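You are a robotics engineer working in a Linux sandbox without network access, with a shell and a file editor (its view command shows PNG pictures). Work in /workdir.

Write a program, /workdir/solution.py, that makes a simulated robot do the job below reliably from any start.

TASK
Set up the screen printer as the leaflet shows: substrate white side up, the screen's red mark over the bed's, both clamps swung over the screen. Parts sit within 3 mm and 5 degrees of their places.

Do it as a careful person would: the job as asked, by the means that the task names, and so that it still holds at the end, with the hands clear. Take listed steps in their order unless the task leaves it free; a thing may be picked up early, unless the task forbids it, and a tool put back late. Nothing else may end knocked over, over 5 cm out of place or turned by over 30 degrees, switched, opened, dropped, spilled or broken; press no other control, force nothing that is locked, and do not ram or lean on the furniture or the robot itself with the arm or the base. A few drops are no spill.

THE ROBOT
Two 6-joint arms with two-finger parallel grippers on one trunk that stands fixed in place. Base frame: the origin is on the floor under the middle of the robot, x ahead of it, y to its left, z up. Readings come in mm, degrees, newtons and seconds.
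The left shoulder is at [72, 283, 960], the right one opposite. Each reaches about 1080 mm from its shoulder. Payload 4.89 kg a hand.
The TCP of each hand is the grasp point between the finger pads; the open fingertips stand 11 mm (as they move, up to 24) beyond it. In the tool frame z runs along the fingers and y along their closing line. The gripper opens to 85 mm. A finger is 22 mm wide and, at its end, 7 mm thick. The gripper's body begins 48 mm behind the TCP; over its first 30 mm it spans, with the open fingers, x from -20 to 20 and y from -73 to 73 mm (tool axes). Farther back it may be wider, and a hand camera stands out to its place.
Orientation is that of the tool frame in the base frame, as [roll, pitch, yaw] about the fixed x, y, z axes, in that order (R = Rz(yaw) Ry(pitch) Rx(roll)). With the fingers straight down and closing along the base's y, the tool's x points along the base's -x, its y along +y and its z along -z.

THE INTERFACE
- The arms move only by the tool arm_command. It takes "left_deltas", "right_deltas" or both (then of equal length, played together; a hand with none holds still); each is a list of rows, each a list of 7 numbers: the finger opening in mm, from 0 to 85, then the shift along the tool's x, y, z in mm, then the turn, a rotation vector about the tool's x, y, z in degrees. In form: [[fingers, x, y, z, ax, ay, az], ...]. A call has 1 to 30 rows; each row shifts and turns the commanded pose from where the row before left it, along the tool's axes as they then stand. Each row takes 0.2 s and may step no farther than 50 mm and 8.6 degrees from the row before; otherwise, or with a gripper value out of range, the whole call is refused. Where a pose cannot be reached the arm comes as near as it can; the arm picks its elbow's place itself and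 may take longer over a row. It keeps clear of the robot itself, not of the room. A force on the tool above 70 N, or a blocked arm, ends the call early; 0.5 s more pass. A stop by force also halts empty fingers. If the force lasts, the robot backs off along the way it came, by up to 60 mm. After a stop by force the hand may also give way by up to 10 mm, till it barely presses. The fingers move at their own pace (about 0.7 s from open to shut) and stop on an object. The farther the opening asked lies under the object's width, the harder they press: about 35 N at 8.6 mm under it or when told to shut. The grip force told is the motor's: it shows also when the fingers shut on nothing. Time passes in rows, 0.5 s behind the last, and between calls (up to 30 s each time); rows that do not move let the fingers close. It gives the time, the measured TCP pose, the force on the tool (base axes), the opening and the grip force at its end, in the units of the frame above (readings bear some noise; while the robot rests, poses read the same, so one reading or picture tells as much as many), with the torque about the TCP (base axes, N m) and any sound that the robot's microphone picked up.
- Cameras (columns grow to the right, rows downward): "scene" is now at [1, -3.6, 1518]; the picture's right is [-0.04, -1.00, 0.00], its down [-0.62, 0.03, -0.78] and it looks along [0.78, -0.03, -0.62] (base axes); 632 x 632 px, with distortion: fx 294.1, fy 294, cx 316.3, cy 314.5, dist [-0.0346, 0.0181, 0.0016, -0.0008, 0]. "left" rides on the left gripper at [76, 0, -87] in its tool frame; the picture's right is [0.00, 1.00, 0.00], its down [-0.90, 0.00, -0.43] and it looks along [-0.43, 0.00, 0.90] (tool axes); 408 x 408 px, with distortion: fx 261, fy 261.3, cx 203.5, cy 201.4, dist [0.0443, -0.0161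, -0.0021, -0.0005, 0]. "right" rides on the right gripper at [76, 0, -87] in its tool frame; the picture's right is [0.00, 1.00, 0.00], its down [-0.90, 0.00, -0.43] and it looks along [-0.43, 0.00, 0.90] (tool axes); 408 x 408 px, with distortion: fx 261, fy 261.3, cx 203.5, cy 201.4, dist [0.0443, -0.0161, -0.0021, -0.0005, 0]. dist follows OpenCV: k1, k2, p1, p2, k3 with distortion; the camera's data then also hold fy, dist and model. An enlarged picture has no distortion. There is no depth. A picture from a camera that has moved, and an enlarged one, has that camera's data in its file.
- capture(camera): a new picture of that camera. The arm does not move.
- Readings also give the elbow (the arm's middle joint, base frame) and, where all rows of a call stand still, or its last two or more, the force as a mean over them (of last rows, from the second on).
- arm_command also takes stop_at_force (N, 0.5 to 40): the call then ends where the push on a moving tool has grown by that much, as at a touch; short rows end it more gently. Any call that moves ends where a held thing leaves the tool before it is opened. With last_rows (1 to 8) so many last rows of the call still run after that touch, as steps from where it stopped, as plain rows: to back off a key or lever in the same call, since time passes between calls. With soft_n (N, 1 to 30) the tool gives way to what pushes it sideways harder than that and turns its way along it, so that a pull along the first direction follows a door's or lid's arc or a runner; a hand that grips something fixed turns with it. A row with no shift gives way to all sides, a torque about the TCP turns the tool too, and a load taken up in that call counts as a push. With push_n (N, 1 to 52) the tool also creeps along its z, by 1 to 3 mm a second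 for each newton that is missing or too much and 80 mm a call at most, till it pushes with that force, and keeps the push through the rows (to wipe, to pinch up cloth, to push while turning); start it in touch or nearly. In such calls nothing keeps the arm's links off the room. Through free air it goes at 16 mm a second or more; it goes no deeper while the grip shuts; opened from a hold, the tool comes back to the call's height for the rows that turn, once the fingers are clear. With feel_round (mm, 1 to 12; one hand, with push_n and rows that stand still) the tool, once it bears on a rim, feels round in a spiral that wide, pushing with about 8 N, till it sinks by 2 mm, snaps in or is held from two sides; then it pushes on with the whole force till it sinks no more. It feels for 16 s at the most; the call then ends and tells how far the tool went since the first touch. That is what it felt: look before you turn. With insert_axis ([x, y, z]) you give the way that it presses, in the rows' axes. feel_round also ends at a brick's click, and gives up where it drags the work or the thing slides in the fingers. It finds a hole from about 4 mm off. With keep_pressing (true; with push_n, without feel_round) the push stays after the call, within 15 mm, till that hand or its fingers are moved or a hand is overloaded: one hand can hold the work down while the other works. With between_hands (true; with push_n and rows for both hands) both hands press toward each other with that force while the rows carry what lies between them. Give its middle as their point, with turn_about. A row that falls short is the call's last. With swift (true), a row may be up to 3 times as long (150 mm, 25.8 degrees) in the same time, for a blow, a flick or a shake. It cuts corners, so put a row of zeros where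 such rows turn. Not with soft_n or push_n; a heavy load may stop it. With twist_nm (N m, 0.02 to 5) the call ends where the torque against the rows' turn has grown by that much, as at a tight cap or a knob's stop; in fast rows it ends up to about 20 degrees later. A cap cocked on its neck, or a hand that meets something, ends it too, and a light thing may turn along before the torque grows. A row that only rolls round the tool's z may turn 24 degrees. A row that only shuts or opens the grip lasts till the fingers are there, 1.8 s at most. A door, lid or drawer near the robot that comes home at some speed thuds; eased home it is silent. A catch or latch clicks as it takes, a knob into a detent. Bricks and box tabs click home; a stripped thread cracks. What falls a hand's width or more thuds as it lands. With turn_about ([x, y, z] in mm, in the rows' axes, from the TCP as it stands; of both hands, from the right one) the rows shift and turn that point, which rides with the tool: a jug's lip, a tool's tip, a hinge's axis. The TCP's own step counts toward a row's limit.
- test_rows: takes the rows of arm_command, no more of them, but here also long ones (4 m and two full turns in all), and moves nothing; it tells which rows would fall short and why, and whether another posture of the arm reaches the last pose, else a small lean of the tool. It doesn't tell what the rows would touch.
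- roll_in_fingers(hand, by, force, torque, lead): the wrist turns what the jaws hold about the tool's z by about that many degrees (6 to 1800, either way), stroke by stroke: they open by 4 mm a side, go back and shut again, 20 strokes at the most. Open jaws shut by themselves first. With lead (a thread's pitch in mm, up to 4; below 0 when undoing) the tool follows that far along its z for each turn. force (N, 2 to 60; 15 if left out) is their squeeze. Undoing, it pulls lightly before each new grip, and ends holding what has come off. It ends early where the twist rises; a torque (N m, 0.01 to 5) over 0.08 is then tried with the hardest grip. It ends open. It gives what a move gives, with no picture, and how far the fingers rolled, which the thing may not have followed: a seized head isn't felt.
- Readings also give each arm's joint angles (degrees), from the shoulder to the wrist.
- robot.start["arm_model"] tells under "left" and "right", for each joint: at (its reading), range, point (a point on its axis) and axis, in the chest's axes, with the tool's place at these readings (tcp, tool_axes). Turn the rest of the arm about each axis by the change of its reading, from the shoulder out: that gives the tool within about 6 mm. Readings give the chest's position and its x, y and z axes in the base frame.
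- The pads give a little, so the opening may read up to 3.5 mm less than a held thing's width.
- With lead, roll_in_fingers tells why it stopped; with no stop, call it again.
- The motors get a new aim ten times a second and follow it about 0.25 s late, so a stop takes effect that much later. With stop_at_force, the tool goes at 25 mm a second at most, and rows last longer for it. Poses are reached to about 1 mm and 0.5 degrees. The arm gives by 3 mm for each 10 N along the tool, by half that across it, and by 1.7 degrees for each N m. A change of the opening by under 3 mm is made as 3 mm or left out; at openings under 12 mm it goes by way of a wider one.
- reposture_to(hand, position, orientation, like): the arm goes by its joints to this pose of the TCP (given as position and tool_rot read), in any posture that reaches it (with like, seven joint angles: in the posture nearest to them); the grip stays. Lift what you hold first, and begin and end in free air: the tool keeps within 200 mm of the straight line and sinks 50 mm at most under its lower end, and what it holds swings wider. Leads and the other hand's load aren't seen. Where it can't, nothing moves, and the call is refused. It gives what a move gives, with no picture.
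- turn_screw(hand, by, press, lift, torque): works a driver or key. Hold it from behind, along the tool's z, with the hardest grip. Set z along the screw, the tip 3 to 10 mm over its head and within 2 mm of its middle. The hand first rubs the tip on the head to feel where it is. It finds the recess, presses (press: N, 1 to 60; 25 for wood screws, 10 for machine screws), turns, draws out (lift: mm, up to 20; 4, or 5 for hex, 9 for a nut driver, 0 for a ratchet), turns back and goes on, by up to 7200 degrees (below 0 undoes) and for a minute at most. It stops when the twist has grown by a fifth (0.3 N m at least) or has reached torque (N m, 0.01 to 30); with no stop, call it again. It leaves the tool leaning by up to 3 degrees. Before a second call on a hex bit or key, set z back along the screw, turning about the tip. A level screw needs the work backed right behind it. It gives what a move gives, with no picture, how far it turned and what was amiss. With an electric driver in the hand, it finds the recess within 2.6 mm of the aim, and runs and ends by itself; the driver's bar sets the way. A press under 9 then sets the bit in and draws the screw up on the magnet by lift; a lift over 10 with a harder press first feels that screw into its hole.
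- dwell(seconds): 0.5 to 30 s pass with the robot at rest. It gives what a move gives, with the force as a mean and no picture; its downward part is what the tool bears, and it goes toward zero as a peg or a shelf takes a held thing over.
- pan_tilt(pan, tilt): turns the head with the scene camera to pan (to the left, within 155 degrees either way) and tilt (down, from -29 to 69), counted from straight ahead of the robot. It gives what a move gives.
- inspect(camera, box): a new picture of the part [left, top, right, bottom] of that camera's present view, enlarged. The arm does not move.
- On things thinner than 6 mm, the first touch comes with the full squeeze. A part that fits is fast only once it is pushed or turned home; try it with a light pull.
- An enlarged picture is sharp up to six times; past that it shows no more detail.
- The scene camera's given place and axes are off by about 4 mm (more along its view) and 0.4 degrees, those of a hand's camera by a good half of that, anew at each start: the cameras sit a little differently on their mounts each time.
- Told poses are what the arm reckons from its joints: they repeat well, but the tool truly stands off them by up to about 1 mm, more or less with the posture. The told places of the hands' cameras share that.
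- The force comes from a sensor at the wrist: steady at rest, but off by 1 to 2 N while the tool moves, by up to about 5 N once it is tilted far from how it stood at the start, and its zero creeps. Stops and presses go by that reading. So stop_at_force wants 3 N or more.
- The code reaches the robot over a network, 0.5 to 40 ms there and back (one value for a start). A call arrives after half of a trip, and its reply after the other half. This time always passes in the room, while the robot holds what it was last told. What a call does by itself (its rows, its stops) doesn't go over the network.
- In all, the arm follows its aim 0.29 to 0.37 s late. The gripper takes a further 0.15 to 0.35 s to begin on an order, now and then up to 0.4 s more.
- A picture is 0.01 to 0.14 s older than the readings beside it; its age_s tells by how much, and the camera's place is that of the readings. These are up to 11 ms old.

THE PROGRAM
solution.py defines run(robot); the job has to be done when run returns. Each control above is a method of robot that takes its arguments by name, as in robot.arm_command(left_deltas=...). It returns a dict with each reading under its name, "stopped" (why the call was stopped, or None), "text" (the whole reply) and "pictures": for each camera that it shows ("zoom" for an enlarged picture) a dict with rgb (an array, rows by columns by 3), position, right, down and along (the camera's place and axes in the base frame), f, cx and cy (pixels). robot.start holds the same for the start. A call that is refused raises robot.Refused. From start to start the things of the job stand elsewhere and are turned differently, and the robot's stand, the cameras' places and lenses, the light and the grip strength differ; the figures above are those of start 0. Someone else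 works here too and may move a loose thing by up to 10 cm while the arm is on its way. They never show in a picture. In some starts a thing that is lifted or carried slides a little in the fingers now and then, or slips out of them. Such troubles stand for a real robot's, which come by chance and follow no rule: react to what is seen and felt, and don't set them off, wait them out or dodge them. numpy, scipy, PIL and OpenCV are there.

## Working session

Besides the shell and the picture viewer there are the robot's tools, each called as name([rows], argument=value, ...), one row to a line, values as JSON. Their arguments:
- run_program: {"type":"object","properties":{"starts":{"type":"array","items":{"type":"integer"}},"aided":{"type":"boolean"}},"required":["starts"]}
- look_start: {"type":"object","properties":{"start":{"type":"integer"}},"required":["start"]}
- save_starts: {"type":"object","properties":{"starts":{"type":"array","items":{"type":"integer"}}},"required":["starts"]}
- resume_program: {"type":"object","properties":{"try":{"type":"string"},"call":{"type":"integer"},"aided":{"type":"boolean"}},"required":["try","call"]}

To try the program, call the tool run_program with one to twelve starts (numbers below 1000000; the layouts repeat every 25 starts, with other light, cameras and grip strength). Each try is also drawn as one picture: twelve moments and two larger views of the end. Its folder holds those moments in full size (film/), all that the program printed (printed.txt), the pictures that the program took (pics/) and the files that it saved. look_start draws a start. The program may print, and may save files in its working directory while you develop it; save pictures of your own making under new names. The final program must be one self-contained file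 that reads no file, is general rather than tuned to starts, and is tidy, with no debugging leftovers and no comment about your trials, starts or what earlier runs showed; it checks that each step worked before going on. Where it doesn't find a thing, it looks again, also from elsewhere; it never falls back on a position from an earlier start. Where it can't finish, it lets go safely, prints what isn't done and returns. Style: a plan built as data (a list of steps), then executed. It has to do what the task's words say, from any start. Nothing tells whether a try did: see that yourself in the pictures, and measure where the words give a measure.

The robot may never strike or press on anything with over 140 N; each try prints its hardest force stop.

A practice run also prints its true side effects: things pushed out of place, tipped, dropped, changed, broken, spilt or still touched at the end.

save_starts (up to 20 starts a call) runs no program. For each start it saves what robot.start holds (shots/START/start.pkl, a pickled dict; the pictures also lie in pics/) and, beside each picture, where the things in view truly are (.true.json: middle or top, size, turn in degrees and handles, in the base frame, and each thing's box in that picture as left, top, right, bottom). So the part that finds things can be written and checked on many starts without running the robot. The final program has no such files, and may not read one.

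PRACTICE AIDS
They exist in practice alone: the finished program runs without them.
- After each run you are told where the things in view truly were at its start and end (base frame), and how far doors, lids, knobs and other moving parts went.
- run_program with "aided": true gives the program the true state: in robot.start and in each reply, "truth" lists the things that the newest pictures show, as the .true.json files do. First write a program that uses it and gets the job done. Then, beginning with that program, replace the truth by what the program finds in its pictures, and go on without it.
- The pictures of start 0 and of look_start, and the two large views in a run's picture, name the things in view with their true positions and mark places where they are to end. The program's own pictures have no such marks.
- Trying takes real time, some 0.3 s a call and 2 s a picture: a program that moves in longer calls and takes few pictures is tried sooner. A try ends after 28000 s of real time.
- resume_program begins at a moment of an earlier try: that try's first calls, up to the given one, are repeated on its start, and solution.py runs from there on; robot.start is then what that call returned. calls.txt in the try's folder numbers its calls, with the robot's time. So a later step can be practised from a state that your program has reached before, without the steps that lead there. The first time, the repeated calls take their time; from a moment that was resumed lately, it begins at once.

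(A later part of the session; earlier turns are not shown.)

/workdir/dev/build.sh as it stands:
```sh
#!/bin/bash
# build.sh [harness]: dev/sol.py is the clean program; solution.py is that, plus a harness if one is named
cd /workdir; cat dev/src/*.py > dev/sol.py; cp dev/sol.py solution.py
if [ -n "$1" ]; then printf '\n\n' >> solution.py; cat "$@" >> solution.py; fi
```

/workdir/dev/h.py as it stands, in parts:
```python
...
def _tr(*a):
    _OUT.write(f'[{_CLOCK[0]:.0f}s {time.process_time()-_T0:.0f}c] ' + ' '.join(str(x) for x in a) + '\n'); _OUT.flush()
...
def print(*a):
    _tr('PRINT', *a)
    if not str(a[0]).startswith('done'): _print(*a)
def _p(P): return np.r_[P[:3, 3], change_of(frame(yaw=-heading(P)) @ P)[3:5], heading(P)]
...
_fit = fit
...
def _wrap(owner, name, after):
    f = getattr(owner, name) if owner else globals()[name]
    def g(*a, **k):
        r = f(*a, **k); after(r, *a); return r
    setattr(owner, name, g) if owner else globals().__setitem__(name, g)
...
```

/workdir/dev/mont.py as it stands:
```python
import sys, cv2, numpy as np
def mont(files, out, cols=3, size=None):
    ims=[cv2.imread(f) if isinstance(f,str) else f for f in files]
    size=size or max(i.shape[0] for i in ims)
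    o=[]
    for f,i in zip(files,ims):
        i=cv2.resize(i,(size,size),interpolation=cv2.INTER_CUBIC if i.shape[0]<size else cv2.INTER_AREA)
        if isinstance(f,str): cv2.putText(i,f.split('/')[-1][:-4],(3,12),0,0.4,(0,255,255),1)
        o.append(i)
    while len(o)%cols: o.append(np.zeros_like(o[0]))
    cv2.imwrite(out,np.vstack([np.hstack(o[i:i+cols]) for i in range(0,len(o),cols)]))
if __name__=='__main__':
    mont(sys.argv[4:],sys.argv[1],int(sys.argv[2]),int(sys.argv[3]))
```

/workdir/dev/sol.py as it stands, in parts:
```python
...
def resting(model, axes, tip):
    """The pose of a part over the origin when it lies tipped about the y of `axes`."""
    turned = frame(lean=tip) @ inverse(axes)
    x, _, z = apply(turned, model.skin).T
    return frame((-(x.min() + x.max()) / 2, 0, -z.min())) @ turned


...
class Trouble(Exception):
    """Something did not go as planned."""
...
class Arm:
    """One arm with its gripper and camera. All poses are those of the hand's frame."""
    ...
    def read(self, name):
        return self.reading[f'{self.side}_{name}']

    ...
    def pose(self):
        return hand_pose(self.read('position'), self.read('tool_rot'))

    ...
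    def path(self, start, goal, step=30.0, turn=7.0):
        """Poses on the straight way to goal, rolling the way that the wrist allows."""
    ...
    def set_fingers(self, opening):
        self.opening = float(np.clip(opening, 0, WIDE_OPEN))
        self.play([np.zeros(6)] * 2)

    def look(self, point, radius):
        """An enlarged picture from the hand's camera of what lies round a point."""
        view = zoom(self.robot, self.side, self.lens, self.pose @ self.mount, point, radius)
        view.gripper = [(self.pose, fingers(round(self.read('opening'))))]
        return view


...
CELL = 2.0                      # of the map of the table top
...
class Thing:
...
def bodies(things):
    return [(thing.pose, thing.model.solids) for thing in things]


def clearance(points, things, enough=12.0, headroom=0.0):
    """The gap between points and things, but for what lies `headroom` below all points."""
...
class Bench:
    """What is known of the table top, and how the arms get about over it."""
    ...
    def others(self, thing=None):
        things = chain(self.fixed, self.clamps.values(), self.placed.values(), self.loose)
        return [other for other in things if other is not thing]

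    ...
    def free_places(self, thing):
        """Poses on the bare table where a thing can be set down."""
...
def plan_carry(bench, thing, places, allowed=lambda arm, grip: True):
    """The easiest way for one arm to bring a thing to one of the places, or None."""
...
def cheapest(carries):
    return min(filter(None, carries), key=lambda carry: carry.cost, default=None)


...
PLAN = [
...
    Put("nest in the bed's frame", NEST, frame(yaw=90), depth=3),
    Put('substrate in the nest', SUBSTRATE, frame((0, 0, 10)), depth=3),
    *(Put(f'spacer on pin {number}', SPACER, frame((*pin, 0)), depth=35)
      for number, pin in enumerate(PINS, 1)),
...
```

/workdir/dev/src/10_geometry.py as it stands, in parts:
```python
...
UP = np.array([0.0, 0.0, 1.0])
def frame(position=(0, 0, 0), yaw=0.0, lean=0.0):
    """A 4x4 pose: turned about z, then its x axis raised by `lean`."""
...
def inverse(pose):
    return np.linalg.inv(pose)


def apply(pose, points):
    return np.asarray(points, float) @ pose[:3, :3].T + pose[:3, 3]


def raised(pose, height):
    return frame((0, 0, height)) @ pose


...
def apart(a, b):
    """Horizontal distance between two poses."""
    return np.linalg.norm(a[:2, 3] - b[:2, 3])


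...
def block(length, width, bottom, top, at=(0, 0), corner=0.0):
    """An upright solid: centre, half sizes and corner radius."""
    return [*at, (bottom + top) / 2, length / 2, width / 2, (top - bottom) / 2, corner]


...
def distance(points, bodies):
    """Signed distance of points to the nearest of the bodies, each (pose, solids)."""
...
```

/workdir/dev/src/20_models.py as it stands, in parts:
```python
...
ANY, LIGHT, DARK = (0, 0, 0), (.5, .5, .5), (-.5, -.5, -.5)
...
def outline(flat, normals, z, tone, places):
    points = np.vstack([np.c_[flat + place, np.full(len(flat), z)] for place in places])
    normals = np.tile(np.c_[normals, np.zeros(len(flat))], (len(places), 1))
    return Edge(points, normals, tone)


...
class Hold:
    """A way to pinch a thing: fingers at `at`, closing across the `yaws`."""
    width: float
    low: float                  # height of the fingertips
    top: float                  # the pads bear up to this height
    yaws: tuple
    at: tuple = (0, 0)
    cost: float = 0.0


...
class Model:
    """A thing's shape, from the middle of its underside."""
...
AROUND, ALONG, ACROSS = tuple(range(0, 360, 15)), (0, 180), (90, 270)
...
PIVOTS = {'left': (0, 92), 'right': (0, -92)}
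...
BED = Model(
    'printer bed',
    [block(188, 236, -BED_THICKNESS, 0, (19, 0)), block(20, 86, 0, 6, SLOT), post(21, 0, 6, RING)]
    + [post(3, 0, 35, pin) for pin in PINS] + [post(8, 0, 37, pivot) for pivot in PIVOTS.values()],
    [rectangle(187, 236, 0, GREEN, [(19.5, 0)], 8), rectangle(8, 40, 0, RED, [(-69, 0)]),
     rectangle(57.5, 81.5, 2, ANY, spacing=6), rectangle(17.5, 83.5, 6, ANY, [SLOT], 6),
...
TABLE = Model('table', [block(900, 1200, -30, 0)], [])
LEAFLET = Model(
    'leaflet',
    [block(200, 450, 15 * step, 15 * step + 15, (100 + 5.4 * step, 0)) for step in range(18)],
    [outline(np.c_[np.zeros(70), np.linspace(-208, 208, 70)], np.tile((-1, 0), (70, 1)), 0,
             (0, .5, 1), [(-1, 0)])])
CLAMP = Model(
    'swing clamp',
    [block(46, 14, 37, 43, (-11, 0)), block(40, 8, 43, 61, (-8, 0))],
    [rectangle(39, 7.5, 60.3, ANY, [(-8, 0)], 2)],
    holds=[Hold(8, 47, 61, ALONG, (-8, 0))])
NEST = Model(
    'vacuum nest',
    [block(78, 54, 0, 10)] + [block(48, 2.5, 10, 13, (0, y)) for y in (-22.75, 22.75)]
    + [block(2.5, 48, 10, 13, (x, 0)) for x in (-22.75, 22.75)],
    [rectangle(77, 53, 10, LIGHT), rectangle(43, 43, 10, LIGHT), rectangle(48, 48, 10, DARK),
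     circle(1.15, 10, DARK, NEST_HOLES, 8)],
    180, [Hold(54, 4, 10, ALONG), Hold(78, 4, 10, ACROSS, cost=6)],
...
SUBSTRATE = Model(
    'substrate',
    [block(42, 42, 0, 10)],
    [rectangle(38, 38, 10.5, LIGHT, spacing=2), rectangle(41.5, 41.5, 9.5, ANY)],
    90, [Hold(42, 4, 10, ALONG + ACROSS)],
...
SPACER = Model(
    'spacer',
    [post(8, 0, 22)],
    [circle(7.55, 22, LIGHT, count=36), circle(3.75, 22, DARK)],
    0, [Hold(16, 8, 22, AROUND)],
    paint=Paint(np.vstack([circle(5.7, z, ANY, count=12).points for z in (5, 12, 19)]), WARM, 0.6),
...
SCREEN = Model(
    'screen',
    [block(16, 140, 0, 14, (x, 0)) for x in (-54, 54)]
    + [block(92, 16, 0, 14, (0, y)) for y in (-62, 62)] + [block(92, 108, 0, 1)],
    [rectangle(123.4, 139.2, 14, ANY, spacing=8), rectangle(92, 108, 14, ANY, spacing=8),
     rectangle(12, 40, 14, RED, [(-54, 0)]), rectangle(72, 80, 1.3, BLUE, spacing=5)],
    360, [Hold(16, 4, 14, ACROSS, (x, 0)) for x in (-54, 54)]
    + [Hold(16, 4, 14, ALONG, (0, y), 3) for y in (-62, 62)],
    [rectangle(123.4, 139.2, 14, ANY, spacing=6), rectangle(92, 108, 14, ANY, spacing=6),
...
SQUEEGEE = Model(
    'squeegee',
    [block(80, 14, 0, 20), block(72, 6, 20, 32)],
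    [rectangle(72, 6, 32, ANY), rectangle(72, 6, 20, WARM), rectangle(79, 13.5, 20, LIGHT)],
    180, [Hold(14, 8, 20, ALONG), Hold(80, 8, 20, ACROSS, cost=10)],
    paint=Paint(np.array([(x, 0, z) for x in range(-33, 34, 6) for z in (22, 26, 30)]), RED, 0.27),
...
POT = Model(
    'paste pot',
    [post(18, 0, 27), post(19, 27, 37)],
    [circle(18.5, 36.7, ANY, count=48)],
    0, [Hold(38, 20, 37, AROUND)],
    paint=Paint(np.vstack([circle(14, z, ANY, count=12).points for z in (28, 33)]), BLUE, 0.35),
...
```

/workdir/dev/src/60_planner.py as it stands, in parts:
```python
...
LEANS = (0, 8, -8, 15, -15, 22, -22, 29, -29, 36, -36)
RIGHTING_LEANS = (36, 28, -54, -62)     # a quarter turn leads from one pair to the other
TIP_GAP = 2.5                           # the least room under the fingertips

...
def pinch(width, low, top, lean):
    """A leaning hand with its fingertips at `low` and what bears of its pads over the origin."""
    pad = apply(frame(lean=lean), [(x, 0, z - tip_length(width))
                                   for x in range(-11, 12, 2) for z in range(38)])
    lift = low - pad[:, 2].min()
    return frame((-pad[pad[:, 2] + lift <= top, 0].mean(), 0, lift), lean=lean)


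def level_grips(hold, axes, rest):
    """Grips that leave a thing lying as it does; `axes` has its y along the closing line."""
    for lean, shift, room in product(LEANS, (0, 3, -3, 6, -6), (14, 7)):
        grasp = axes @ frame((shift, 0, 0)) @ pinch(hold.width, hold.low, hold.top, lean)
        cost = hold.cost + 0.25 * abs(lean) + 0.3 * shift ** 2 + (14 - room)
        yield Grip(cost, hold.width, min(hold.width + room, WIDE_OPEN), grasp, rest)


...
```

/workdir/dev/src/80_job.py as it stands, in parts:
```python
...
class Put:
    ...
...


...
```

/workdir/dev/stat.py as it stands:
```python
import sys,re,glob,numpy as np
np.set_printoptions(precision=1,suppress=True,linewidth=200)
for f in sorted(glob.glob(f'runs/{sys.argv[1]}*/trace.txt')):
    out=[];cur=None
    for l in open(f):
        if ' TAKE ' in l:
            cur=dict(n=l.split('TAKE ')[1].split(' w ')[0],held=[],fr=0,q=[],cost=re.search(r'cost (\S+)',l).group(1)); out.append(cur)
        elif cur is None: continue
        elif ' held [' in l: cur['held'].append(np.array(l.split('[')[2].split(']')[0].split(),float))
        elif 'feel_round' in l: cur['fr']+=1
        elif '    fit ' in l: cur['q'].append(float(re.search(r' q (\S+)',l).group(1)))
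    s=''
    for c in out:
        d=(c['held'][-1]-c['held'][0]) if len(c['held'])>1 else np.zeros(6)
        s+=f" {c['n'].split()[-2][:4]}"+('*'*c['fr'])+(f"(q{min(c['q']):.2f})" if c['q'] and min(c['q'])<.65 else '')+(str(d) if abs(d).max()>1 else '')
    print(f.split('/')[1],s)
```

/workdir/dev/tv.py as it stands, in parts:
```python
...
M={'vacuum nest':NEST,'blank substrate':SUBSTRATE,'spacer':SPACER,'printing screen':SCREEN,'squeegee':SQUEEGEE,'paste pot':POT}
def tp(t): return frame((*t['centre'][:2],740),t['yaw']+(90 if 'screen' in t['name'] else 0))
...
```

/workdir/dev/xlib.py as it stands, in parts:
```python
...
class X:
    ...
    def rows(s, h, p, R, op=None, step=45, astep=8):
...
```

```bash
        pose, quality = climb([view], model, np.array([thing.pose] * 20), (1, 1, 0, 0, 0, 0), 1.0)
        quality *= LIKELY / 0.3
    else:
        yaws = heading(thing.pose) + np.arange(-model.symmetry / 2, model.symmetry / 2 + 1, 3)
        spread = (2, 2, 0.5, 0.3, 0.3, 2 if model.symmetry else 0)
        rough, first = best_of([refit(view, model, thing.pose, others)]
                               + detect(view, model, thing.pose[:3, 3], (14, 14), 3, others, yaws))
        pose, second = fit(view, model, model.marks, rough, spread, (1.5, 0.8, 0.5), others)
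        quality = np.sqrt(first * second)
    if quality > LIKELY:
        thing.pose = pose
    return quality > LIKELY


def take_hold(bench, carry):
    """Comes down on a thing, looking twice on the way, and shuts the fingers on it."""
    arm, thing, grip = carry.arm, carry.thing, carry.grip

    def aim():
        if not sight(bench, arm, thing):
            raise Trouble(f'the {thing.model.name} is not where it was')
        hand = thing.pose @ grip.grasp
        if arm.strain(hand) + cramp(hand, grip, bench.others(thing)) == np.inf:
            raise Trouble(f'the fingers have no room at the {thing.model.name}')
        return hand

    hand = thing.pose @ grip.grasp
    bench.tried.append((arm, hand))
    above = 12 + (apply(thing.pose, thing.model.skin)[:, 2].max()
                  - apply(hand, tip_skin(grip.width))[:, 2].min())
    arm.opening = grip.opening
    bench.travel(arm, raised(hand, HOVER))
    arm.ease(drawn_back(aim(), above))
    hand = aim()
    arm.ease(drawn_back(hand, above - 6))
    if arm.feel(drawn_back(hand, 2), 5.0, 3.0) or arm.feel(hand):
        raise Trouble(f'the fingers met something at the {thing.model.name}')
    arm.set_fingers(grip.width - SQUEEZE)
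    carry.held = inverse(arm.pose) @ thing.pose
    if not arm.holds(grip.width):
        raise Trouble(f'the fingers did not close on the {thing.model.name}')


def measure_grip(carry):
    """Looks how the thing lies in the hand now; it may have slid or swung between the pads."""
    arm, model = carry.arm, carry.thing.model
    before = arm.pose @ carry.held
    view = arm.look(apply(before, model.middle), model.radius + 16)
    pads = arm.pose @ frame((0, 0, 5 - tip_length(carry.grip.width)))

    def fitted(slide, spread):
        start = pads @ nudge(slide) @ inverse(pads) @ before
        return fit(view, model, model.marks, start, spread, (2, 1, 0.6, 0.5), axes=pads)

    pose, quality = fitted(np.zeros(6), (1.5, 1, 0.7, 1, 1, 1))
    if quality < 0.9:
        slid, better = best_of(fitted((x, 0, z, 0, swing, 0), (2, 1, 2, 1, 4, 1))
                               for x in (0, 3, -3, 6, -6) for z in (0, -3, -6, -9)
                               for swing in (0, 8, -8, 16, -16))
        if better > quality + 0.15:
            pose, quality = slid, better
    if quality < LIKELY:
        raise Trouble(f'the {model.name} is not seen in the fingers')
    carry.held = inverse(arm.pose) @ pose


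def bring(bench, carry, height):
    """Carries the held thing, no higher than it needs to be, to `height` above its goal."""
    arm, thing = carry.arm, carry.thing
    load, hand = [apply(carry.held, thing.model.skin)], carry.goal @ inverse(carry.held)
    level = max(bench.table[2, 3] + CARRY_HEIGHT, carry.goal[2, 3] + height)
    for level in level + np.arange(0, 70, 10):
        first, last = (raised(pose, max(15, level - apply(pose, load[0])[:, 2].min()))
                       for pose in (arm.pose, hand))
        if bench.passable(arm, [first, last], load, gap=11.0):
            break
    arm.move(first, 12.0)
    bench.travel(arm, last, load)
    if last[2, 3] - hand[2, 3] > height + 1:
        arm.ease(raised(hand, height))


def set_down(bench, carry):
    """Stands the held thing on the table, by feel."""
    bring(bench, carry, 15)
    carry.arm.feel(raised(carry.goal @ inverse(carry.held), -5), 4.0)


def seat(bench, carry, depth):
    """Lowers the held thing by feel into a place `depth` deep."""
    arm, name = carry.arm, carry.thing.model.name
    bring(bench, carry, depth + 16)
    slack = max(1.8, depth - 20)
    for attempt in range(4):
        measure_grip(carry)
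        hand = carry.goal @ inverse(carry.held)
        if arm.strain(hand) + cramp(hand, carry.grip, bench.others()) == np.inf:
            raise Trouble(f'the {name} has shifted too far in the fingers')
        arm.settle(raised(hand, depth + 2))
        arm.feel(raised(hand, -2))
        if arm.pose[2, 3] - hand[2, 3] > slack:
            arm.feel_round(2.5 + attempt)
        if arm.pose[2, 3] - hand[2, 3] <= slack:
            return
        arm.move(raised(hand, depth + 12), 5.0)
    raise Trouble(f'the {name} does not go in')


def let_go(arm, opening):
    arm.set_fingers(opening)
    arm.move(drawn_back(arm.pose, 25), 6.0)
    arm.move(raised(arm.pose, HOVER - 25))


def transfer(bench, carry, depth=None):
    """Moves a loose part into a place `depth` deep, or onto the table; else it puts it back."""
    arm, thing = carry.arm, carry.thing
    take_hold(bench, carry)
    bench.loose.remove(thing)
    try:
        if depth is None:
            set_down(bench, carry)
        else:
            measure_grip(carry)
            seat(bench, carry, depth)
    except Trouble:
        if arm.holds(carry.grip.width):
            carry.goal = thing.pose
            set_down(bench, carry)
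            let_go(arm, carry.grip.opening)
        raise
    let_go(arm, carry.grip.opening)


def withdraw(bench):
    """Parks both arms; whatever one still holds is first lowered onto what is below."""
    for arm in bench.arms:
        if not arm.parked:
            if arm.read('opening') > arm.opening + 3:
                arm.feel(raised(arm.pose, WORK_HEIGHT - 20 - arm.pose[2, 3]), 4.0, 3.0)
            arm.set_fingers(arm.read('opening') + 8)
            arm.move(raised(arm.pose, max(0, WORK_HEIGHT + 140 - arm.pose[2, 3])), 12.0)
            bench.park(arm)

E
cat > dev/src/80_job.py <<'E'

# ----------------------------------------------------------------- the job
# A step's `attempt` makes one move toward its end, and tells whether that is reached.

def sits_at(bench, model, place, ignore=None):
    """Whether a hand's camera shows a thing at a place on the bed, from one side or another."""
    spot = apply(bench.bed @ place, model.middle)
    here = [arm for arm in bench.arms if not arm.parked]
    arm = here[0] if here else bench.arm_for(spot)
    goal = arm.bed @ place
    for _ in chain(here, islice(bench.viewpoints(arm, spot, 120), 2)):
        thing = ignore or Thing(model, goal)
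        thing.pose = goal
        if sight(bench, arm, thing) and apart(thing.pose, goal) < 2 and twist(thing.pose, goal) < 3:
            return True
    return False


@dataclass
class Find:
    """Finds the printer."""
    what: str

    def attempt(self, bench):
        bench.find_printer()
        return True


@dataclass(eq=False)
class Put:
    """Puts a part in its place on the bed, lowering it `depth` into or onto what holds it."""
    what: str
    model: Model
    place: np.ndarray
    depth: float

    def attempt(self, bench):
        bench.placed.pop(self, None)
        bench.survey()
        if bench.missing(self.model):
            if self.confirm(bench):
                return True
            bench.search(self.model)
        parts = [thing for thing in bench.loose if thing.model is self.model]
        if not parts:
            raise Trouble(f'no {self.model.name} is to be seen')
        tumbled = [part for part in parts if part.tumbled]
        places = [bench.bed @ self.place @ frame(yaw=yaw)
                  for yaw in np.arange(0, 360, self.model.symmetry or 15)]
        carry = None if tumbled else cheapest(plan_carry(bench, part, places) for part in parts)
        if carry is None:
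            self.restage(bench, tumbled or parts)
            return False
        carry.goal = carry.arm.bed @ inverse(bench.bed) @ carry.goal
        transfer(bench, carry, self.depth)
        if not self.confirm(bench):
            raise Trouble(f'the {self.model.name} does not sit right')
        return True

    def restage(self, bench, parts):
        """Stands one of the parts on a free spot of the table, from where it is easier to take."""
        carry = cheapest(plan_carry(bench, part, bench.free_places(part)) for part in parts)
        if carry is None:
            raise Trouble(f'the {self.model.name} cannot be gripped where it lies')
        transfer(bench, carry)

    def confirm(self, bench):
        if sits_at(bench, self.model, self.place):
            bench.placed[self] = Thing(self.model, bench.bed @ self.place)
        return self in bench.placed


@dataclass
class Swing:
    """Turns a clamp about its pivot to an angle."""
    what: str
    side: str
    angle: float

    def attempt(self, bench):
        clamp, pivot = bench.clamps[self.side], frame((*PIVOTS[self.side], 0))

        def arc(bed):
            """The moves about the pivot that take the clamp from where it is to its angle."""
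            turn = wrap(heading(bed) + self.angle - heading(clamp.pose))
            return np.array([bed @ pivot @ frame(yaw=yaw) @ inverse(bed @ pivot)
                             for yaw in np.linspace(0, turn, 2 + int(abs(turn) / 3.5))])

        def follows(arm, grip):
            hands = way @ clamp.pose @ grip.grasp
            rolls = arm.posture(hands)[1]
            return arm.strain(hands).max() < np.inf and abs(np.diff(rolls)).max() < 20

        way = arc(bench.bed)
        carry = plan_carry(bench, clamp, [way[-1] @ clamp.pose], follows)
        if carry is None:
            raise Trouble('the clamp is out of reach')
        arm = carry.arm
        take_hold(bench, carry)
        arm.follow(list(arc(arm.bed)[1:] @ arm.pose))
        let_go(arm, carry.grip.opening)
        if not sits_at(bench, CLAMP, pivot @ frame(yaw=self.angle), clamp):
            raise Trouble('the clamp is not all the way over')
        return True


PLAN = [
    Find('printer found'),
    Put("nest in the bed's frame", NEST, frame(yaw=90), depth=3),
    Put('substrate in the nest', SUBSTRATE, frame((0, 0, 10)), depth=3),
    *(Put(f'spacer on pin {number}', SPACER, frame((*pin, 0)), depth=35)
      for number, pin in enumerate(PINS, 1)),
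    Put('screen on the pins', SCREEN, frame((0, 0, 22)), depth=13),
    Swing('left clamp over the screen', 'left', 90),
    Swing('right clamp over the screen', 'right', -90),
    Put('squeegee in its slot', SQUEEGEE, frame((*SLOT, 0), 90), depth=6),
    Put('paste pot in its ring', POT, frame((*RING, 0)), depth=6),
]
ATTEMPTS = 8


def carry_out(step, bench):
    """Tries a step until it is done, withdrawing the arms after any trouble."""
    for _ in range(ATTEMPTS):
        try:
            if step.attempt(bench):
                return True
        except (Trouble, bench.robot.Refused) as trouble:
            print(f'{step.what}: {trouble}')
            withdraw(bench)
    return False


def run(robot):
    bench, left = Bench(robot), list(PLAN)
    try:
        while left and carry_out(left[0], bench):
            print('done:', left.pop(0).what)
        withdraw(bench)
    except (Trouble, robot.Refused) as trouble:
        print('the arms could not be withdrawn:', trouble)
    for step in left:
        print('NOT done:', step.what)
E
python - <<'E'
def sub(path, old, new, count=1):
    s=open(path).read(); assert old in s, (path, old); open(path,'w').write(s.replace(old,new,count))
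m='/workdir/dev/src/20_models.py'
sub(m,'''    paint: Paint = None
''','''    paint: Paint = None
    prints: list = ()           # outlines on upper faces that are no edges of the solids
    rests: tuple = ()           # how it can lie: turned by a yaw, then tipped by an angle
''')
s=open(m).read()
i=s.index('SHUT_FINGERS = '); j=s.index('CLAMP = '); s=s[:i]+s[j:]; open(m,'w').write(s)
sub(m,"[rectangle(77, 53, 10, ANY), circle(1.15, 10, DARK, NEST_HOLES, 8)])","""[rectangle(77, 53, 10, ANY), circle(1.15, 10, DARK, NEST_HOLES, 8)],
    rests=((0, 0), (0, 0), (0, 180), (0, 90), (90, 90)))""")
sub(m,"[rectangle(38, 38, 10.5, LIGHT, spacing=1.5)])","""[rectangle(38, 38, 10.5, LIGHT, spacing=1.5)],
    prints=[rectangle(38, 38, 10.5, ANY, spacing=1.5)], rests=((0, 0), (0, 180), (0, 90)))""")
sub(m,"WARM, 0.6))","""WARM, 0.6),
    prints=[circle(3.75, 22, ANY, count=36)], rests=((0, 0), (0, 90), (0, 90)))""")
sub(m,"circle(3.75, 14, DARK, PINS, 16)])","""circle(3.75, 14, DARK, PINS, 16)],
    prints=[rectangle(12, 40, 14, ANY, [(-54, 0)], 2), rectangle(72, 80, 1.3, ANY, spacing=5)],
    rests=((0, 0), (0, 0), (0, 0), (0, 180)))""")
sub(m,"RED, 0.27))","""RED, 0.27),
    rests=((0, 0), (90, 90), (90, 90)))""")
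sub(m,"BLUE, 0.35))","""BLUE, 0.35),
    rests=((0, 0), (0, 90), (0, 90), (0, 180)))""")
h='/workdir/dev/h.py'
sub(h,"change_of(arm.correction)","change_of(arm.mount)")
sub(h,"_wrap(Bench, 'touch_bed', lambda r, b, arm: _tr('touch', r, _p(arm.bed)))","_wrap(Bench, 'touch', lambda r, b, arm, spot: _tr('touch', r))")
sub(h,"_wrap(None, 'seat', lambda r, b, c, held, d:","_wrap(None, 'seat', lambda r, b, c, d:")
sub(h,"'w', c.hold.width, 'cost %.1f' % c.cost, 'from', _p(c.thing.pose @ c.grasp), 'to', _p(c.goal @ c.grasp))","'w', c.grip.width, c.grip.opening, 'cost %.1f' % c.cost, 'TUMBLED' * c.thing.tumbled, 'from', _p(c.thing.pose @ c.grip.grasp), 'to', _p(c.goal @ c.grip.grasp))")
sub(h,"_wrap(None, 'measure_grip', lambda r, b, c, held, *a: _tr('  held', change_of(r @ c.grasp)))","""_wrap(None, 'measure_grip', lambda r, c: _tr('  held', change_of(c.held @ c.grip.grasp)))
_wrap(Bench, 'changes', lambda r, b, m: (_tr('CHANGES', m.name, np.array(r)), _LOG[-1].update(map=b.map.astype('f2'), last=b.last_map.get(m, b.map).astype('f2'), table=b.table)))
def _tum(r, views, m, foot, eye, *a):
    _tr('TUMBLED', m.name, 'q %.2f' % r[1], apply(r[0], m.middle), 'up', r[0][2, :3], 'pics', [v.k for v in views]); _LOG[-1]['tum'] = (m.name, [v.k for v in views], foot, eye, r, [(t.model.name, t.pose) for t in _B[0].others()])
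_wrap(None, 'find_tumbled', _tum)
_B = []
_wrap(Bench, '__init__', lambda r, b, *a: _B.append(b))
_wrap(None, 'sight', lambda r, b, arm, t: _tr('  sight', t.model.name, r))""")
sub(h,"'<listcomp>', '<genexpr>')","'<listcomp>', '<genexpr>', 'fitted')")
E
dev/build.sh dev/h.py; python -c "
import sys; sys.path.insert(0,'dev')
from sol import *
for m in PARTS: print(m.name, len(ridges(m)[0]))
"; wc -l dev/sol.py
```

```text
vacuum nest 112
substrate 106
spacer 180
screen 120
squeegee 84
paste pot 264
1481 dev/sol.py
```

```bash
cd /workdir
cat > dev/plan0.py <<'E'
import sys, glob, json, pickle, time; sys.path.insert(0,'dev')
from tv import *
def load(k):
    class R: start=pickle.load(open(f'shots/{k}/start.pkl','rb'))
    seen={}
    for f in glob.glob(f'shots/{k}/pics/*.true.json'):
        for t in json.load(open(f))['things']: seen[(t['name'],tuple(t['centre']))]=t
    seen=list(seen.values()); b=Bench(R)
    piv=[t for t in seen if 'clamp' in t['name']][0]; B=np.array(piv['pivot'],float); B[1]+=-92 if 'left' in piv['name'] else 92; B[2]=756
    b.bed=frame(B); b.table=raised(b.bed,-16); b.clamps={s:Thing(CLAMP,b.bed@frame((*p,0))) for s,p in PIVOTS.items()}; b.fixed=[Thing(BED,b.bed),Thing(TABLE,b.table)]
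    lf=[t for t in seen if 'printer leaflet' in t['name']]
    b.fixed.append(Thing(LEAFLET,frame((*lf[0]['centre'][:2],740),lf[0]['yaw']+90)@frame((-88,0,0)) if lf else frame(B+(200,0,-16))))
    b.loose=[Thing(M[t['name']],tp(t)) for t in seen if t['name'] in M]
    b.cells=apply(b.table,np.mgrid[-330:330:CELL,-420:420:CELL,:1].T[0]); L=b.cells-B
    b.bare=lambda:(L[...,0]>-205)&(L[...,0]<190)&(abs(L[...,1])<335)&(distance(b.cells+UP,bodies(b.others()))>0.9)
    return b
def d(c):
    if c is None: return 'NONE'
    H=c.goal@c.grip.grasp; S=c.thing.pose@c.grip.grasp; l=lambda H:np.degrees(np.arcsin(H[2,0]))
    return f"{c.arm.side[0]}{c.grip.width:.0f} l{l(S):.0f}"+(f">{l(H):.0f}" if abs(l(H)-l(S))>2 else '')+f" c{c.cost:.0f}"
if __name__=='__main__':
  for k in eval(sys.argv[1]):
    b=load(k); s=f'{k} {b.bed[:2,3]} '; t0=time.time()
    for st in PLAN[1:]:
        if isinstance(st,Swing):
            c=b.clamps[st.side]; cs=plan_carry(b,c,[c.pose@frame(yaw=st.angle)]); c.pose=c.pose@frame(yaw=st.angle); s+=' | C '+d(cs); continue
        m=st.model; T=[t for t in b.loose if t.model is m]; places=[b.bed@st.place@frame(yaw=y) for y in np.arange(0,360,m.symmetry or 15)]
        if not T: s+=' | -'; b.fixed.append(Thing(m,b.bed@st.place)); continue
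        c=cheapest(plan_carry(b,t,places) for t in T); s+=f' | {m.name.split()[-1][:3]} '
        if c is None:
            c=cheapest(plan_carry(b,t,b.free_places(t)) for t in T); s+='STAGE '+d(c)
            if c: s+=str(c.goal[:2,3]); c.thing.pose=c.goal; c=plan_carry(b,c.thing,places)
        t=c.thing if c else T[0]; b.loose.remove(t); s+=d(c); t.pose=b.bed@st.place; b.fixed.append(t)
    print(s,round(time.time()-t0))
E
cat > dev/plan1.py <<'E'
import sys; sys.path.insert(0,'dev')
from plan0 import *
rng=np.random.default_rng(int(sys.argv[1]))
for m,yaw,tip in ((SPACER,0,90),(POT,0,90),(POT,0,180),(SQUEEGEE,90,90),(SUBSTRATE,0,180),(SUBSTRATE,0,90),(NEST,0,180),(NEST,0,90),(NEST,90,90),(SCREEN,0,180)):
    s=f'{m.name} {tip}: '; t0=time.time()
    for i in range(8):
        b=load(rng.integers(12)); b.loose=[t for t in b.loose if t.model not in (NEST,SUBSTRATE,SPACER,m)]
        while True:
            xy=rng.uniform((-190,-280),(150,280)); onbed=-75<xy[0]<113 and abs(xy[1])<118
            P=b.table@frame((*xy,16*onbed),rng.uniform(0,360))@resting(m,frame(yaw=yaw),tip)
            if clearance(apply(raised(P,.5),m.skin),b.others())>1: break
        t=Thing(m,P,True); b.loose.append(t); c=plan_carry(b,t,b.free_places(t)); s+=' | '+'B'*onbed+d(c)+('' if c else str(P[:2,3]))
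    print(s,round(time.time()-t0))
E
nproc; (python dev/plan0.py 'range(0,4)' & python dev/plan0.py 'range(4,8)' & python dev/plan0.py 'range(8,12)' & python dev/plan1.py 0; wait)
```

```text
2
0 [835. -50.]  | nes r54 l0 c3 | sub r42 l8 c3 | spa l16 l15 c11 | spa r16 l8 c8 | spa r16 l0 c6 | spa l16 l29 c13 | scr l16 l8 c3 | C r8 l29 c8 | C r8 l0 c1 | squ r80 l15 c23 | pot r38 l15 c4 29
1 [ 835. -100.]  | nes r54 l0 c1 | sub r42 l15 c5 | spa r16 l15 c11 | spa r16 l8 c8 | spa r16 l0 c6 | spa r16 l0 c7 | scr l16 l-8 c8 | C r8 l15 c6 | C r8 l0 c1 | squ r80 l15 c19 | pot r38 l29 c9 35
2 [785.   0.]  | nes r54 l0 c2 | sub r42 l0 c0 | spa l16 l0 c8 | spa r16 l15 c11 | spa l16 l0 c6 | spa l16 l29 c15 | scr l16 l0 c5 | C l8 l0 c1 | C r8 l0 c1 | squ l14 l15 c17 | pot r38 l8 c2 34
3 [885.  50.]  | nes l54 l-29 c11 | sub l42 l15 c4 | spa l16 l22 c11 | spa r16 l22 c16 | spa l16 l0 c6 | spa l16 l8 c8 | scr l16 l0 c22 | C l8 l0 c12 | C l8 l36 c15 | squ l80 l22 c32 | pot r38 l36 c11 35
4 [835.   0.]  | nes r78 l36 c39 | sub r42 l8 c3 | spa l16 l15 c10 | spa r16 l15 c10 | spa l16 l0 c6 | spa r16 l0 c9 | scr l16 l0 c1 | C l8 l0 c3 | C r8 l0 c3 | squ r80 l22 c29 | pot r38 l22 c6 39
5 [785.   0.]  | nes r54 l22 c7 | sub l42 l0 c0 | spa l16 l0 c8 | spa r16 l0 c8 | spa l16 l0 c6 | spa l16 l0 c6 | scr l16 l0 c1 | C l8 l0 c1 | C r8 l0 c1 | squ l80 l15 c16 | pot r38 l8 c2 36
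6 [735. 100.]  | nes r54 l0 c2 | sub l42 l0 c0 | spa l16 l0 c6 | spa l16 l0 c6 | spa l16 l0 c6 | spa l16 l0 c6 | scr l16 l0 c2 | C l8 l0 c1 | C l8 l0 c1 | squ l14 l15 c11 | pot l38 l8 c2 26
7 [785.   0.]  | nes r54 l0 c2 | sub l42 l0 c0 | spa l16 l0 c8 | spa r16 l0 c8 | spa l16 l0 c6 | spa r16 l29 c13 | scr l16 l0 c2 | C l8 l0 c1 | C r8 l0 c1 | squ l80 l15 c16 | pot r38 l8 c2 34
8 [785.  50.]  | nes l54 l0 c2 | sub r42 l8 c4 | spa l16 l0 c6 | spa r16 l8 c8 | spa l16 l0 c6 | spa l16 l29 c13 | scr l16 l0 c1 | C l8 l0 c1 | C r8 l0 c1 | squ l80 l8 c14 | pot r38 l15 c4 30
9 [735. -50.]  | nes r54 l0 c1 | sub r42 l0 c1 | spa l16 l0 c6 | spa r16 l0 c6 | spa r16 l0 c6 | spa l16 l0 c6 | scr l16 l8 c5 | C r8 l0 c1 | C r8 l0 c1 | squ r14 l8 c9 | pot r38 l15 c4 30
10 [ 835. -100.]  | nes r54 l-8 c6 | sub r42 l0 c0 | spa r16 l15 c10 | spa r16 l8 c8 | spa r16 l0 c6 | spa r16 l0 c16 | scr r16 l36 c13 | C r8 l15 c6 | C r8 l0 c1 | squ r80 l15 c19 | pot r38 l15 c4 61
11 [835. -50.]  | nes r54 l0 c3 | sub r42 l8 c3 | spa l16 l15 c11 | spa r16 l15 c10 | spa l16 l0 c6 | spa r16 l0 c11 | scr l16 l8 c3 | C r8 l29 c8 | C r8 l0 c1 | squ r80 l15 c23 | pot r38 l15 c4 32Traceback (most recent call last):
  File "/workdir/dev/plan1.py", line 12, in <module>
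    t=Thing(m,P,True); b.loose.append(t); c=plan_carry(b,t,b.free_places(t)); s+=' | '+'B'*onbed+d(c)+('' if c else str(P[:2,3]))
                                                                                       ~~~^~~~~~
TypeError: can't multiply sequence by non-int of type 'numpy.bool'
```

```bash
cd /workdir && sed -i "s/'B'\*onbed/'B'*int(onbed)/" dev/plan1.py && python - <<'E'
def sub(path, old, new, count=1):
    s=open(path).read(); assert old in s, (path, old); open(path,'w').write(s.replace(old,new,count))
p='/workdir/dev/src/60_planner.py'
s=open(p).read().rstrip('\n')+'''


def plan_move(bench, parts, places):
    """The next carry for one of the parts, and whether it leads to a place or just to the table."""
    tumbled = [part for part in parts if part.tumbled]
    direct = None if tumbled else cheapest(plan_carry(bench, part, places) for part in parts)
    if direct and direct.cost < AWKWARD:
        return direct, True
    detour = cheapest(plan_carry(bench, part, bench.free_places(part)) for part in tumbled or parts)
    if direct and detour:
        onward = plan_carry(bench, Thing(detour.thing.model, detour.goal), places)
        if onward and detour.cost + onward.cost + AWKWARD / 2 < direct.cost:
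            return detour, False
    if not (direct or detour):
        raise Trouble(f'the {parts[0].model.name} cannot be gripped where it lies')
    return direct or detour, direct is not None

'''
open(p,'w').write(s)
sub(p,'''TIP_GAP = 2.5 ''','''AWKWARD = 20                            # from this cost on, a way by the table is weighed
TIP_GAP = 2.5 ''')
j='/workdir/dev/src/80_job.py'
s=open(j).read()
a=s.index("        tumbled = [part for part in parts if part.tumbled]"); b=s.index("    def confirm(self")
s=s[:a]+'''        turns = np.arange(0, 360, self.model.symmetry or 15)
        places = [bench.bed @ self.place @ frame(yaw=yaw) for yaw in turns]
        carry, direct = plan_move(bench, parts, places)
        if not direct:
            transfer(bench, carry)
            return False
        carry.goal = carry.arm.bed @ inverse(bench.bed) @ carry.goal
        transfer(bench, carry, self.depth)
        if not self.confirm(bench):
            raise Trouble(f'the {self.model.name} does not sit right')
        return True

'''+s[b:]
open(j,'w').write(s)
E
dev/build.sh dev/h.py; (python dev/plan1.py 0 > /tmp/a.txt & python dev/plan1.py 1 > /tmp/b.txt; wait; cat /tmp/a.txt /tmp/b.txt)
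```

```text
spacer 90:  | r16 l36>-54 c1 | l22 l-0 c60 | l16 l28>-62 c1 | r22 l-0 c60 | l16 l-54>36 c1 | Bl22 l8 c77 | Bl16 l-62>28 c5 | r22 l-0 c60 5
paste pot 90:  | r38 l28>-62 c5 | l38 l28>-62 c8 | r38 l36>-54 c1 | r38 l-54>36 c0 | r38 l36>-54 c2 | l37 l-0 c61 | Bl38 l28>-62 c17 | NONE[965.4 206. ] 5
paste pot 180:  | Br38 l36>-54 c1 | r38 l36>-54 c0 | r38 l36>-54 c0 | l38 l36>-54 c0 | l38 l-54>36 c0 | l38 l36>-54 c2 | r38 l36>-54 c0 | l38 l36>-54 c0 6
squeegee 90:  | r32 l8 c62 | l80 l28>-62 c12 | r80 l36>-54 c10 | l32 l-0 c60 | l80 l28>-62 c12 | l80 l36>-54 c10 | r80 l28>-62 c19 | l80 l36>-54 c10 4
substrate 180:  | r42 l36>-54 c1 | Br42 l28>-62 c1 | r42 l28>-62 c4 | r42 l28>-62 c0 | l42 l-54>36 c0 | l42 l28>-62 c0 | r42 l-54>36 c0 | r42 l0 c67 4
substrate 90:  | r42 l36>-54 c0 | r10 l-0 c60 | r42 l28>-62 c1 | l42 l-62>28 c0 | r42 l28>-62 c1 | Br10 l15 c65 | l42 l-62>28 c1 | l42 l36>-54 c1 4
vacuum nest 180:  | r54 l28>-62 c1 | BNONE[724.8 -97.7] | BNONE[810.1 -43.3] | l54 l-54>36 c0 | l54 l36>-54 c5 | Br54 l28>-62 c5 | r54 l28>-62 c1 | NONE[744.9  49.9] 10
vacuum nest 90:  | r13 l-0 c61 | Br13 l-0 c61 | Bl54 l28>-62 c1 | r54 l28>-62 c2 | Br54 l28>-62 c1 | r54 l28>-62 c8 | r54 l28>-62 c1 | l54 l-62>28 c1 5
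vacuum nest 90:  | l78 l36>-54 c6 | Bl78 l28>-62 c9 | l13 l-0 c61 | l13 l29 c68 | r78 l28>-62 c13 | l78 l-54>36 c6 | r78 l28>-62 c12 | r78 l28>-62 c21 5
screen 180:  | r16 l36>-54 c1 | l16 l-54>36 c0 | r16 l28>-62 c0 | r16 l36>-54 c2 | Bl16 l36>-54 c4 | l16 l-54>36 c0 | l16 l36>-54 c1 | l16 l-62>28 c0 4
spacer 90:  | r16 l28>-62 c1 | Br16 l36>-54 c10 | r16 l-62>28 c1 | l22 l22 c95 | r16 l36>-54 c2 | l16 l36>-54 c1 | l22 l-0 c61 | NONE[775.3 150.5] 5
paste pot 90:  | r38 l28>-62 c0 | r37 l-0 c63 | r37 l29 c77 | l38 l28>-62 c0 | Bl37 l-29 c70 | l38 l36>-54 c9 | r37 l29 c68 | r38 l-62>28 c0 4
paste pot 180:  | r38 l36>-54 c0 | Bl38 l-62>28 c5 | r38 l-62>28 c0 | r38 l28>-62 c1 | Bl38 l-54>36 c1 | Br38 l36>-54 c8 | Bl38 l36>-54 c1 | r38 l28>-62 c0 5
squeegee 90:  | l32 l-0 c62 | r32 l-0 c61 | l80 l36>-54 c11 | l80 l-54>36 c10 | r32 l8 c62 | l32 l-0 c60 | r32 l-36 c78 | r32 l-0 c61 4
substrate 180:  | r42 l36>-54 c1 | l42 l28>-62 c0 | l42 l36>-54 c1 | l42 l28>-62 c1 | Bl42 l28>-62 c1 | r42 l-54>36 c2 | r42 l-54>36 c0 | l42 l36>-54 c1 5
substrate 90:  | r10 l-0 c63 | r42 l28>-62 c4 | l42 l36>-54 c14 | r42 l28>-62 c0 | r42 l28>-62 c7 | l42 l28>-62 c0 | r42 l28>-62 c6 | r42 l-62>28 c1 4
vacuum nest 180:  | l54 l-62>28 c0 | r54 l36>-54 c2 | l54 l28>-62 c4 | r54 l-54>36 c0 | r54 l28>-62 c1 | l54 l36>-54 c0 | l54 l36>-54 c0 | r54 l36>-54 c4 4
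vacuum nest 90:  | l54 l-54>36 c0 | l54 l-62>28 c1 | Br54 l36>-54 c2 | r54 l28>-62 c1 | r54 l-62>28 c1 | Bl13 l-0 c61 | r13 l15 c64 | Br54 l28>-62 c1 5
vacuum nest 90:  | l78 l36>-54 c6 | r78 l28>-62 c8 | r78 l-62>28 c6 | l78 l-62>28 c7 | r78 l28>-62 c7 | Br13 l-0 c61 | r78 l28>-62 c7 | r13 l-0 c60 5
screen 180:  | r16 l36>-54 c1 | l16 l-62>28 c0 | r16 l28>-62 c0 | l16 l-62>28 c0 | l16 l-62>28 c0 | Br16 l36>-54 c1 | r16 l36>-54 c1 | l16 l28>-62 c1 5
```

```bash
cd /workdir && python - <<'E'
def sub(path, old, new, count=1):
    s=open(path).read(); assert old in s, (path, old); open(path,'w').write(s.replace(old,new,count))
m='/workdir/dev/src/20_models.py'
sub(m,'''    at: tuple = (0, 0)
''','''    play: float = 6.0           # how far to either side of `at` the fingers may sit
    at: tuple = (0, 0)
''')
sub(m,"Hold(8, 47, 61, ALONG, (-8, 0))","Hold(8, 47, 61, ALONG, at=(-8, 0))")
sub(m,"[Hold(54, 4, 10, ALONG), Hold(78, 4, 10, ACROSS, cost=6)]","[Hold(54, 4, 10, ALONG, 20), Hold(78, 4, 10, ACROSS, 12, cost=6)]")
sub(m,"Hold(42, 4, 10, ALONG + ACROSS)","Hold(42, 4, 10, ALONG + ACROSS, 10)")
sub(m,"Hold(16, 4, 14, ACROSS, (x, 0))","Hold(16, 4, 14, ACROSS, 24, (x, 0))")
sub(m,"Hold(16, 4, 14, ALONG, (0, y), 3)","Hold(16, 4, 14, ALONG, 20, (0, y), 3)")
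sub(m,"Hold(14, 8, 20, ALONG)","Hold(14, 8, 20, ALONG, 16)")
p='/workdir/dev/src/60_planner.py'
sub(p,'''product(LEANS, (0, 3, -3, 6, -6), (14, 7)):
        grasp = axes @ frame((shift, 0, 0)) @ pinch(hold.width, hold.low, hold.top, lean)
        cost = hold.cost + 0.25 * abs(lean) + 0.3 * shift ** 2 + (14 - room)''','''product(LEANS, (0, 0.5, -0.5, 1, -1), (14, 7)):
        grasp = axes @ frame((shift * hold.play, 0, 0)) @ pinch(hold.width, hold.low, hold.top, lean)
        cost = hold.cost + 0.25 * abs(lean) + 8 * abs(shift) + (14 - room)''')
E
cat > dev/drop.py <<'E'
# ---- practice only: lets parts fall on the way, to test the recovery
_DP = 0.5; _DM = None
_DR = {'rows': None, 'done': set(), 'rng': None}
_seat0 = seat
def seat(bench, carry, depth):
    if _DR['rng'] is None: _DR['rng'] = np.random.default_rng(int(bench.robot.start['pictures']['scene']['rgb'].sum()))
    key = len(bench.placed)
    if key not in _DR['done']:
        _DR['done'].add(key)
        if _DR['rng'].random() < _DP and (_DM is None or carry.thing.model.name in _DM):
            _DR['rows'] = int(3 + _DR['rng'].random() * (4 + apart(carry.goal, carry.thing.pose) / 25))
    try: return _seat0(bench, carry, depth)
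    finally: _DR['rows'] = None
_play0 = Arm.play
def _play(arm, rows, **o):
    n = _DR['rows']
    if n is None or o: return _play0(arm, rows, **o)
    if n >= len(rows): _DR['rows'] -= len(rows); return _play0(arm, rows, **o)
    _DR['rows'] = None; keep = arm.opening; k = max(0, n - 2)
    rr = [[keep if i < k else min(85.0, keep + 15), *map(float, r)] for i, r in enumerate(list(rows[:n + 1]))]
    arm.reading = arm.robot.arm_command(**{arm.side + '_deltas': rr[:30]})
    _play0(arm, [np.zeros(6)] * 2); _tr('DROPPED at', _p(arm.pose))
    raise Trouble('(test drop)')
Arm.play = _play
E
cat >> dev/h.py <<'E'
_SF = Model('shut fingers', [block(22, 11.5, -24, 12)], [outline(np.array([(-11, -5.75), (-11, 5.75)]), [(0, -1), (0, 1)], z, ANY, [(0, 0)]) for z in range(-22, 10, 2)])
def _fingers(r, b, arm):
    arm.set_fingers(0); v = arm.look(apply(arm.pose, (0, 0, -8)), 25); v.gripper = []
    P, q = _fit(v, _SF, _SF.edges, arm.pose, (0, 5, 0, 0, 0, 0), (3, 1.5, .7)); _tr('FINGERS', q, (inverse(arm.pose) @ P)[:3, 3])
_wrap(Bench, 'calibrate', _fingers)
E
dev/build.sh dev/h.py
```

```text
(no output)
```

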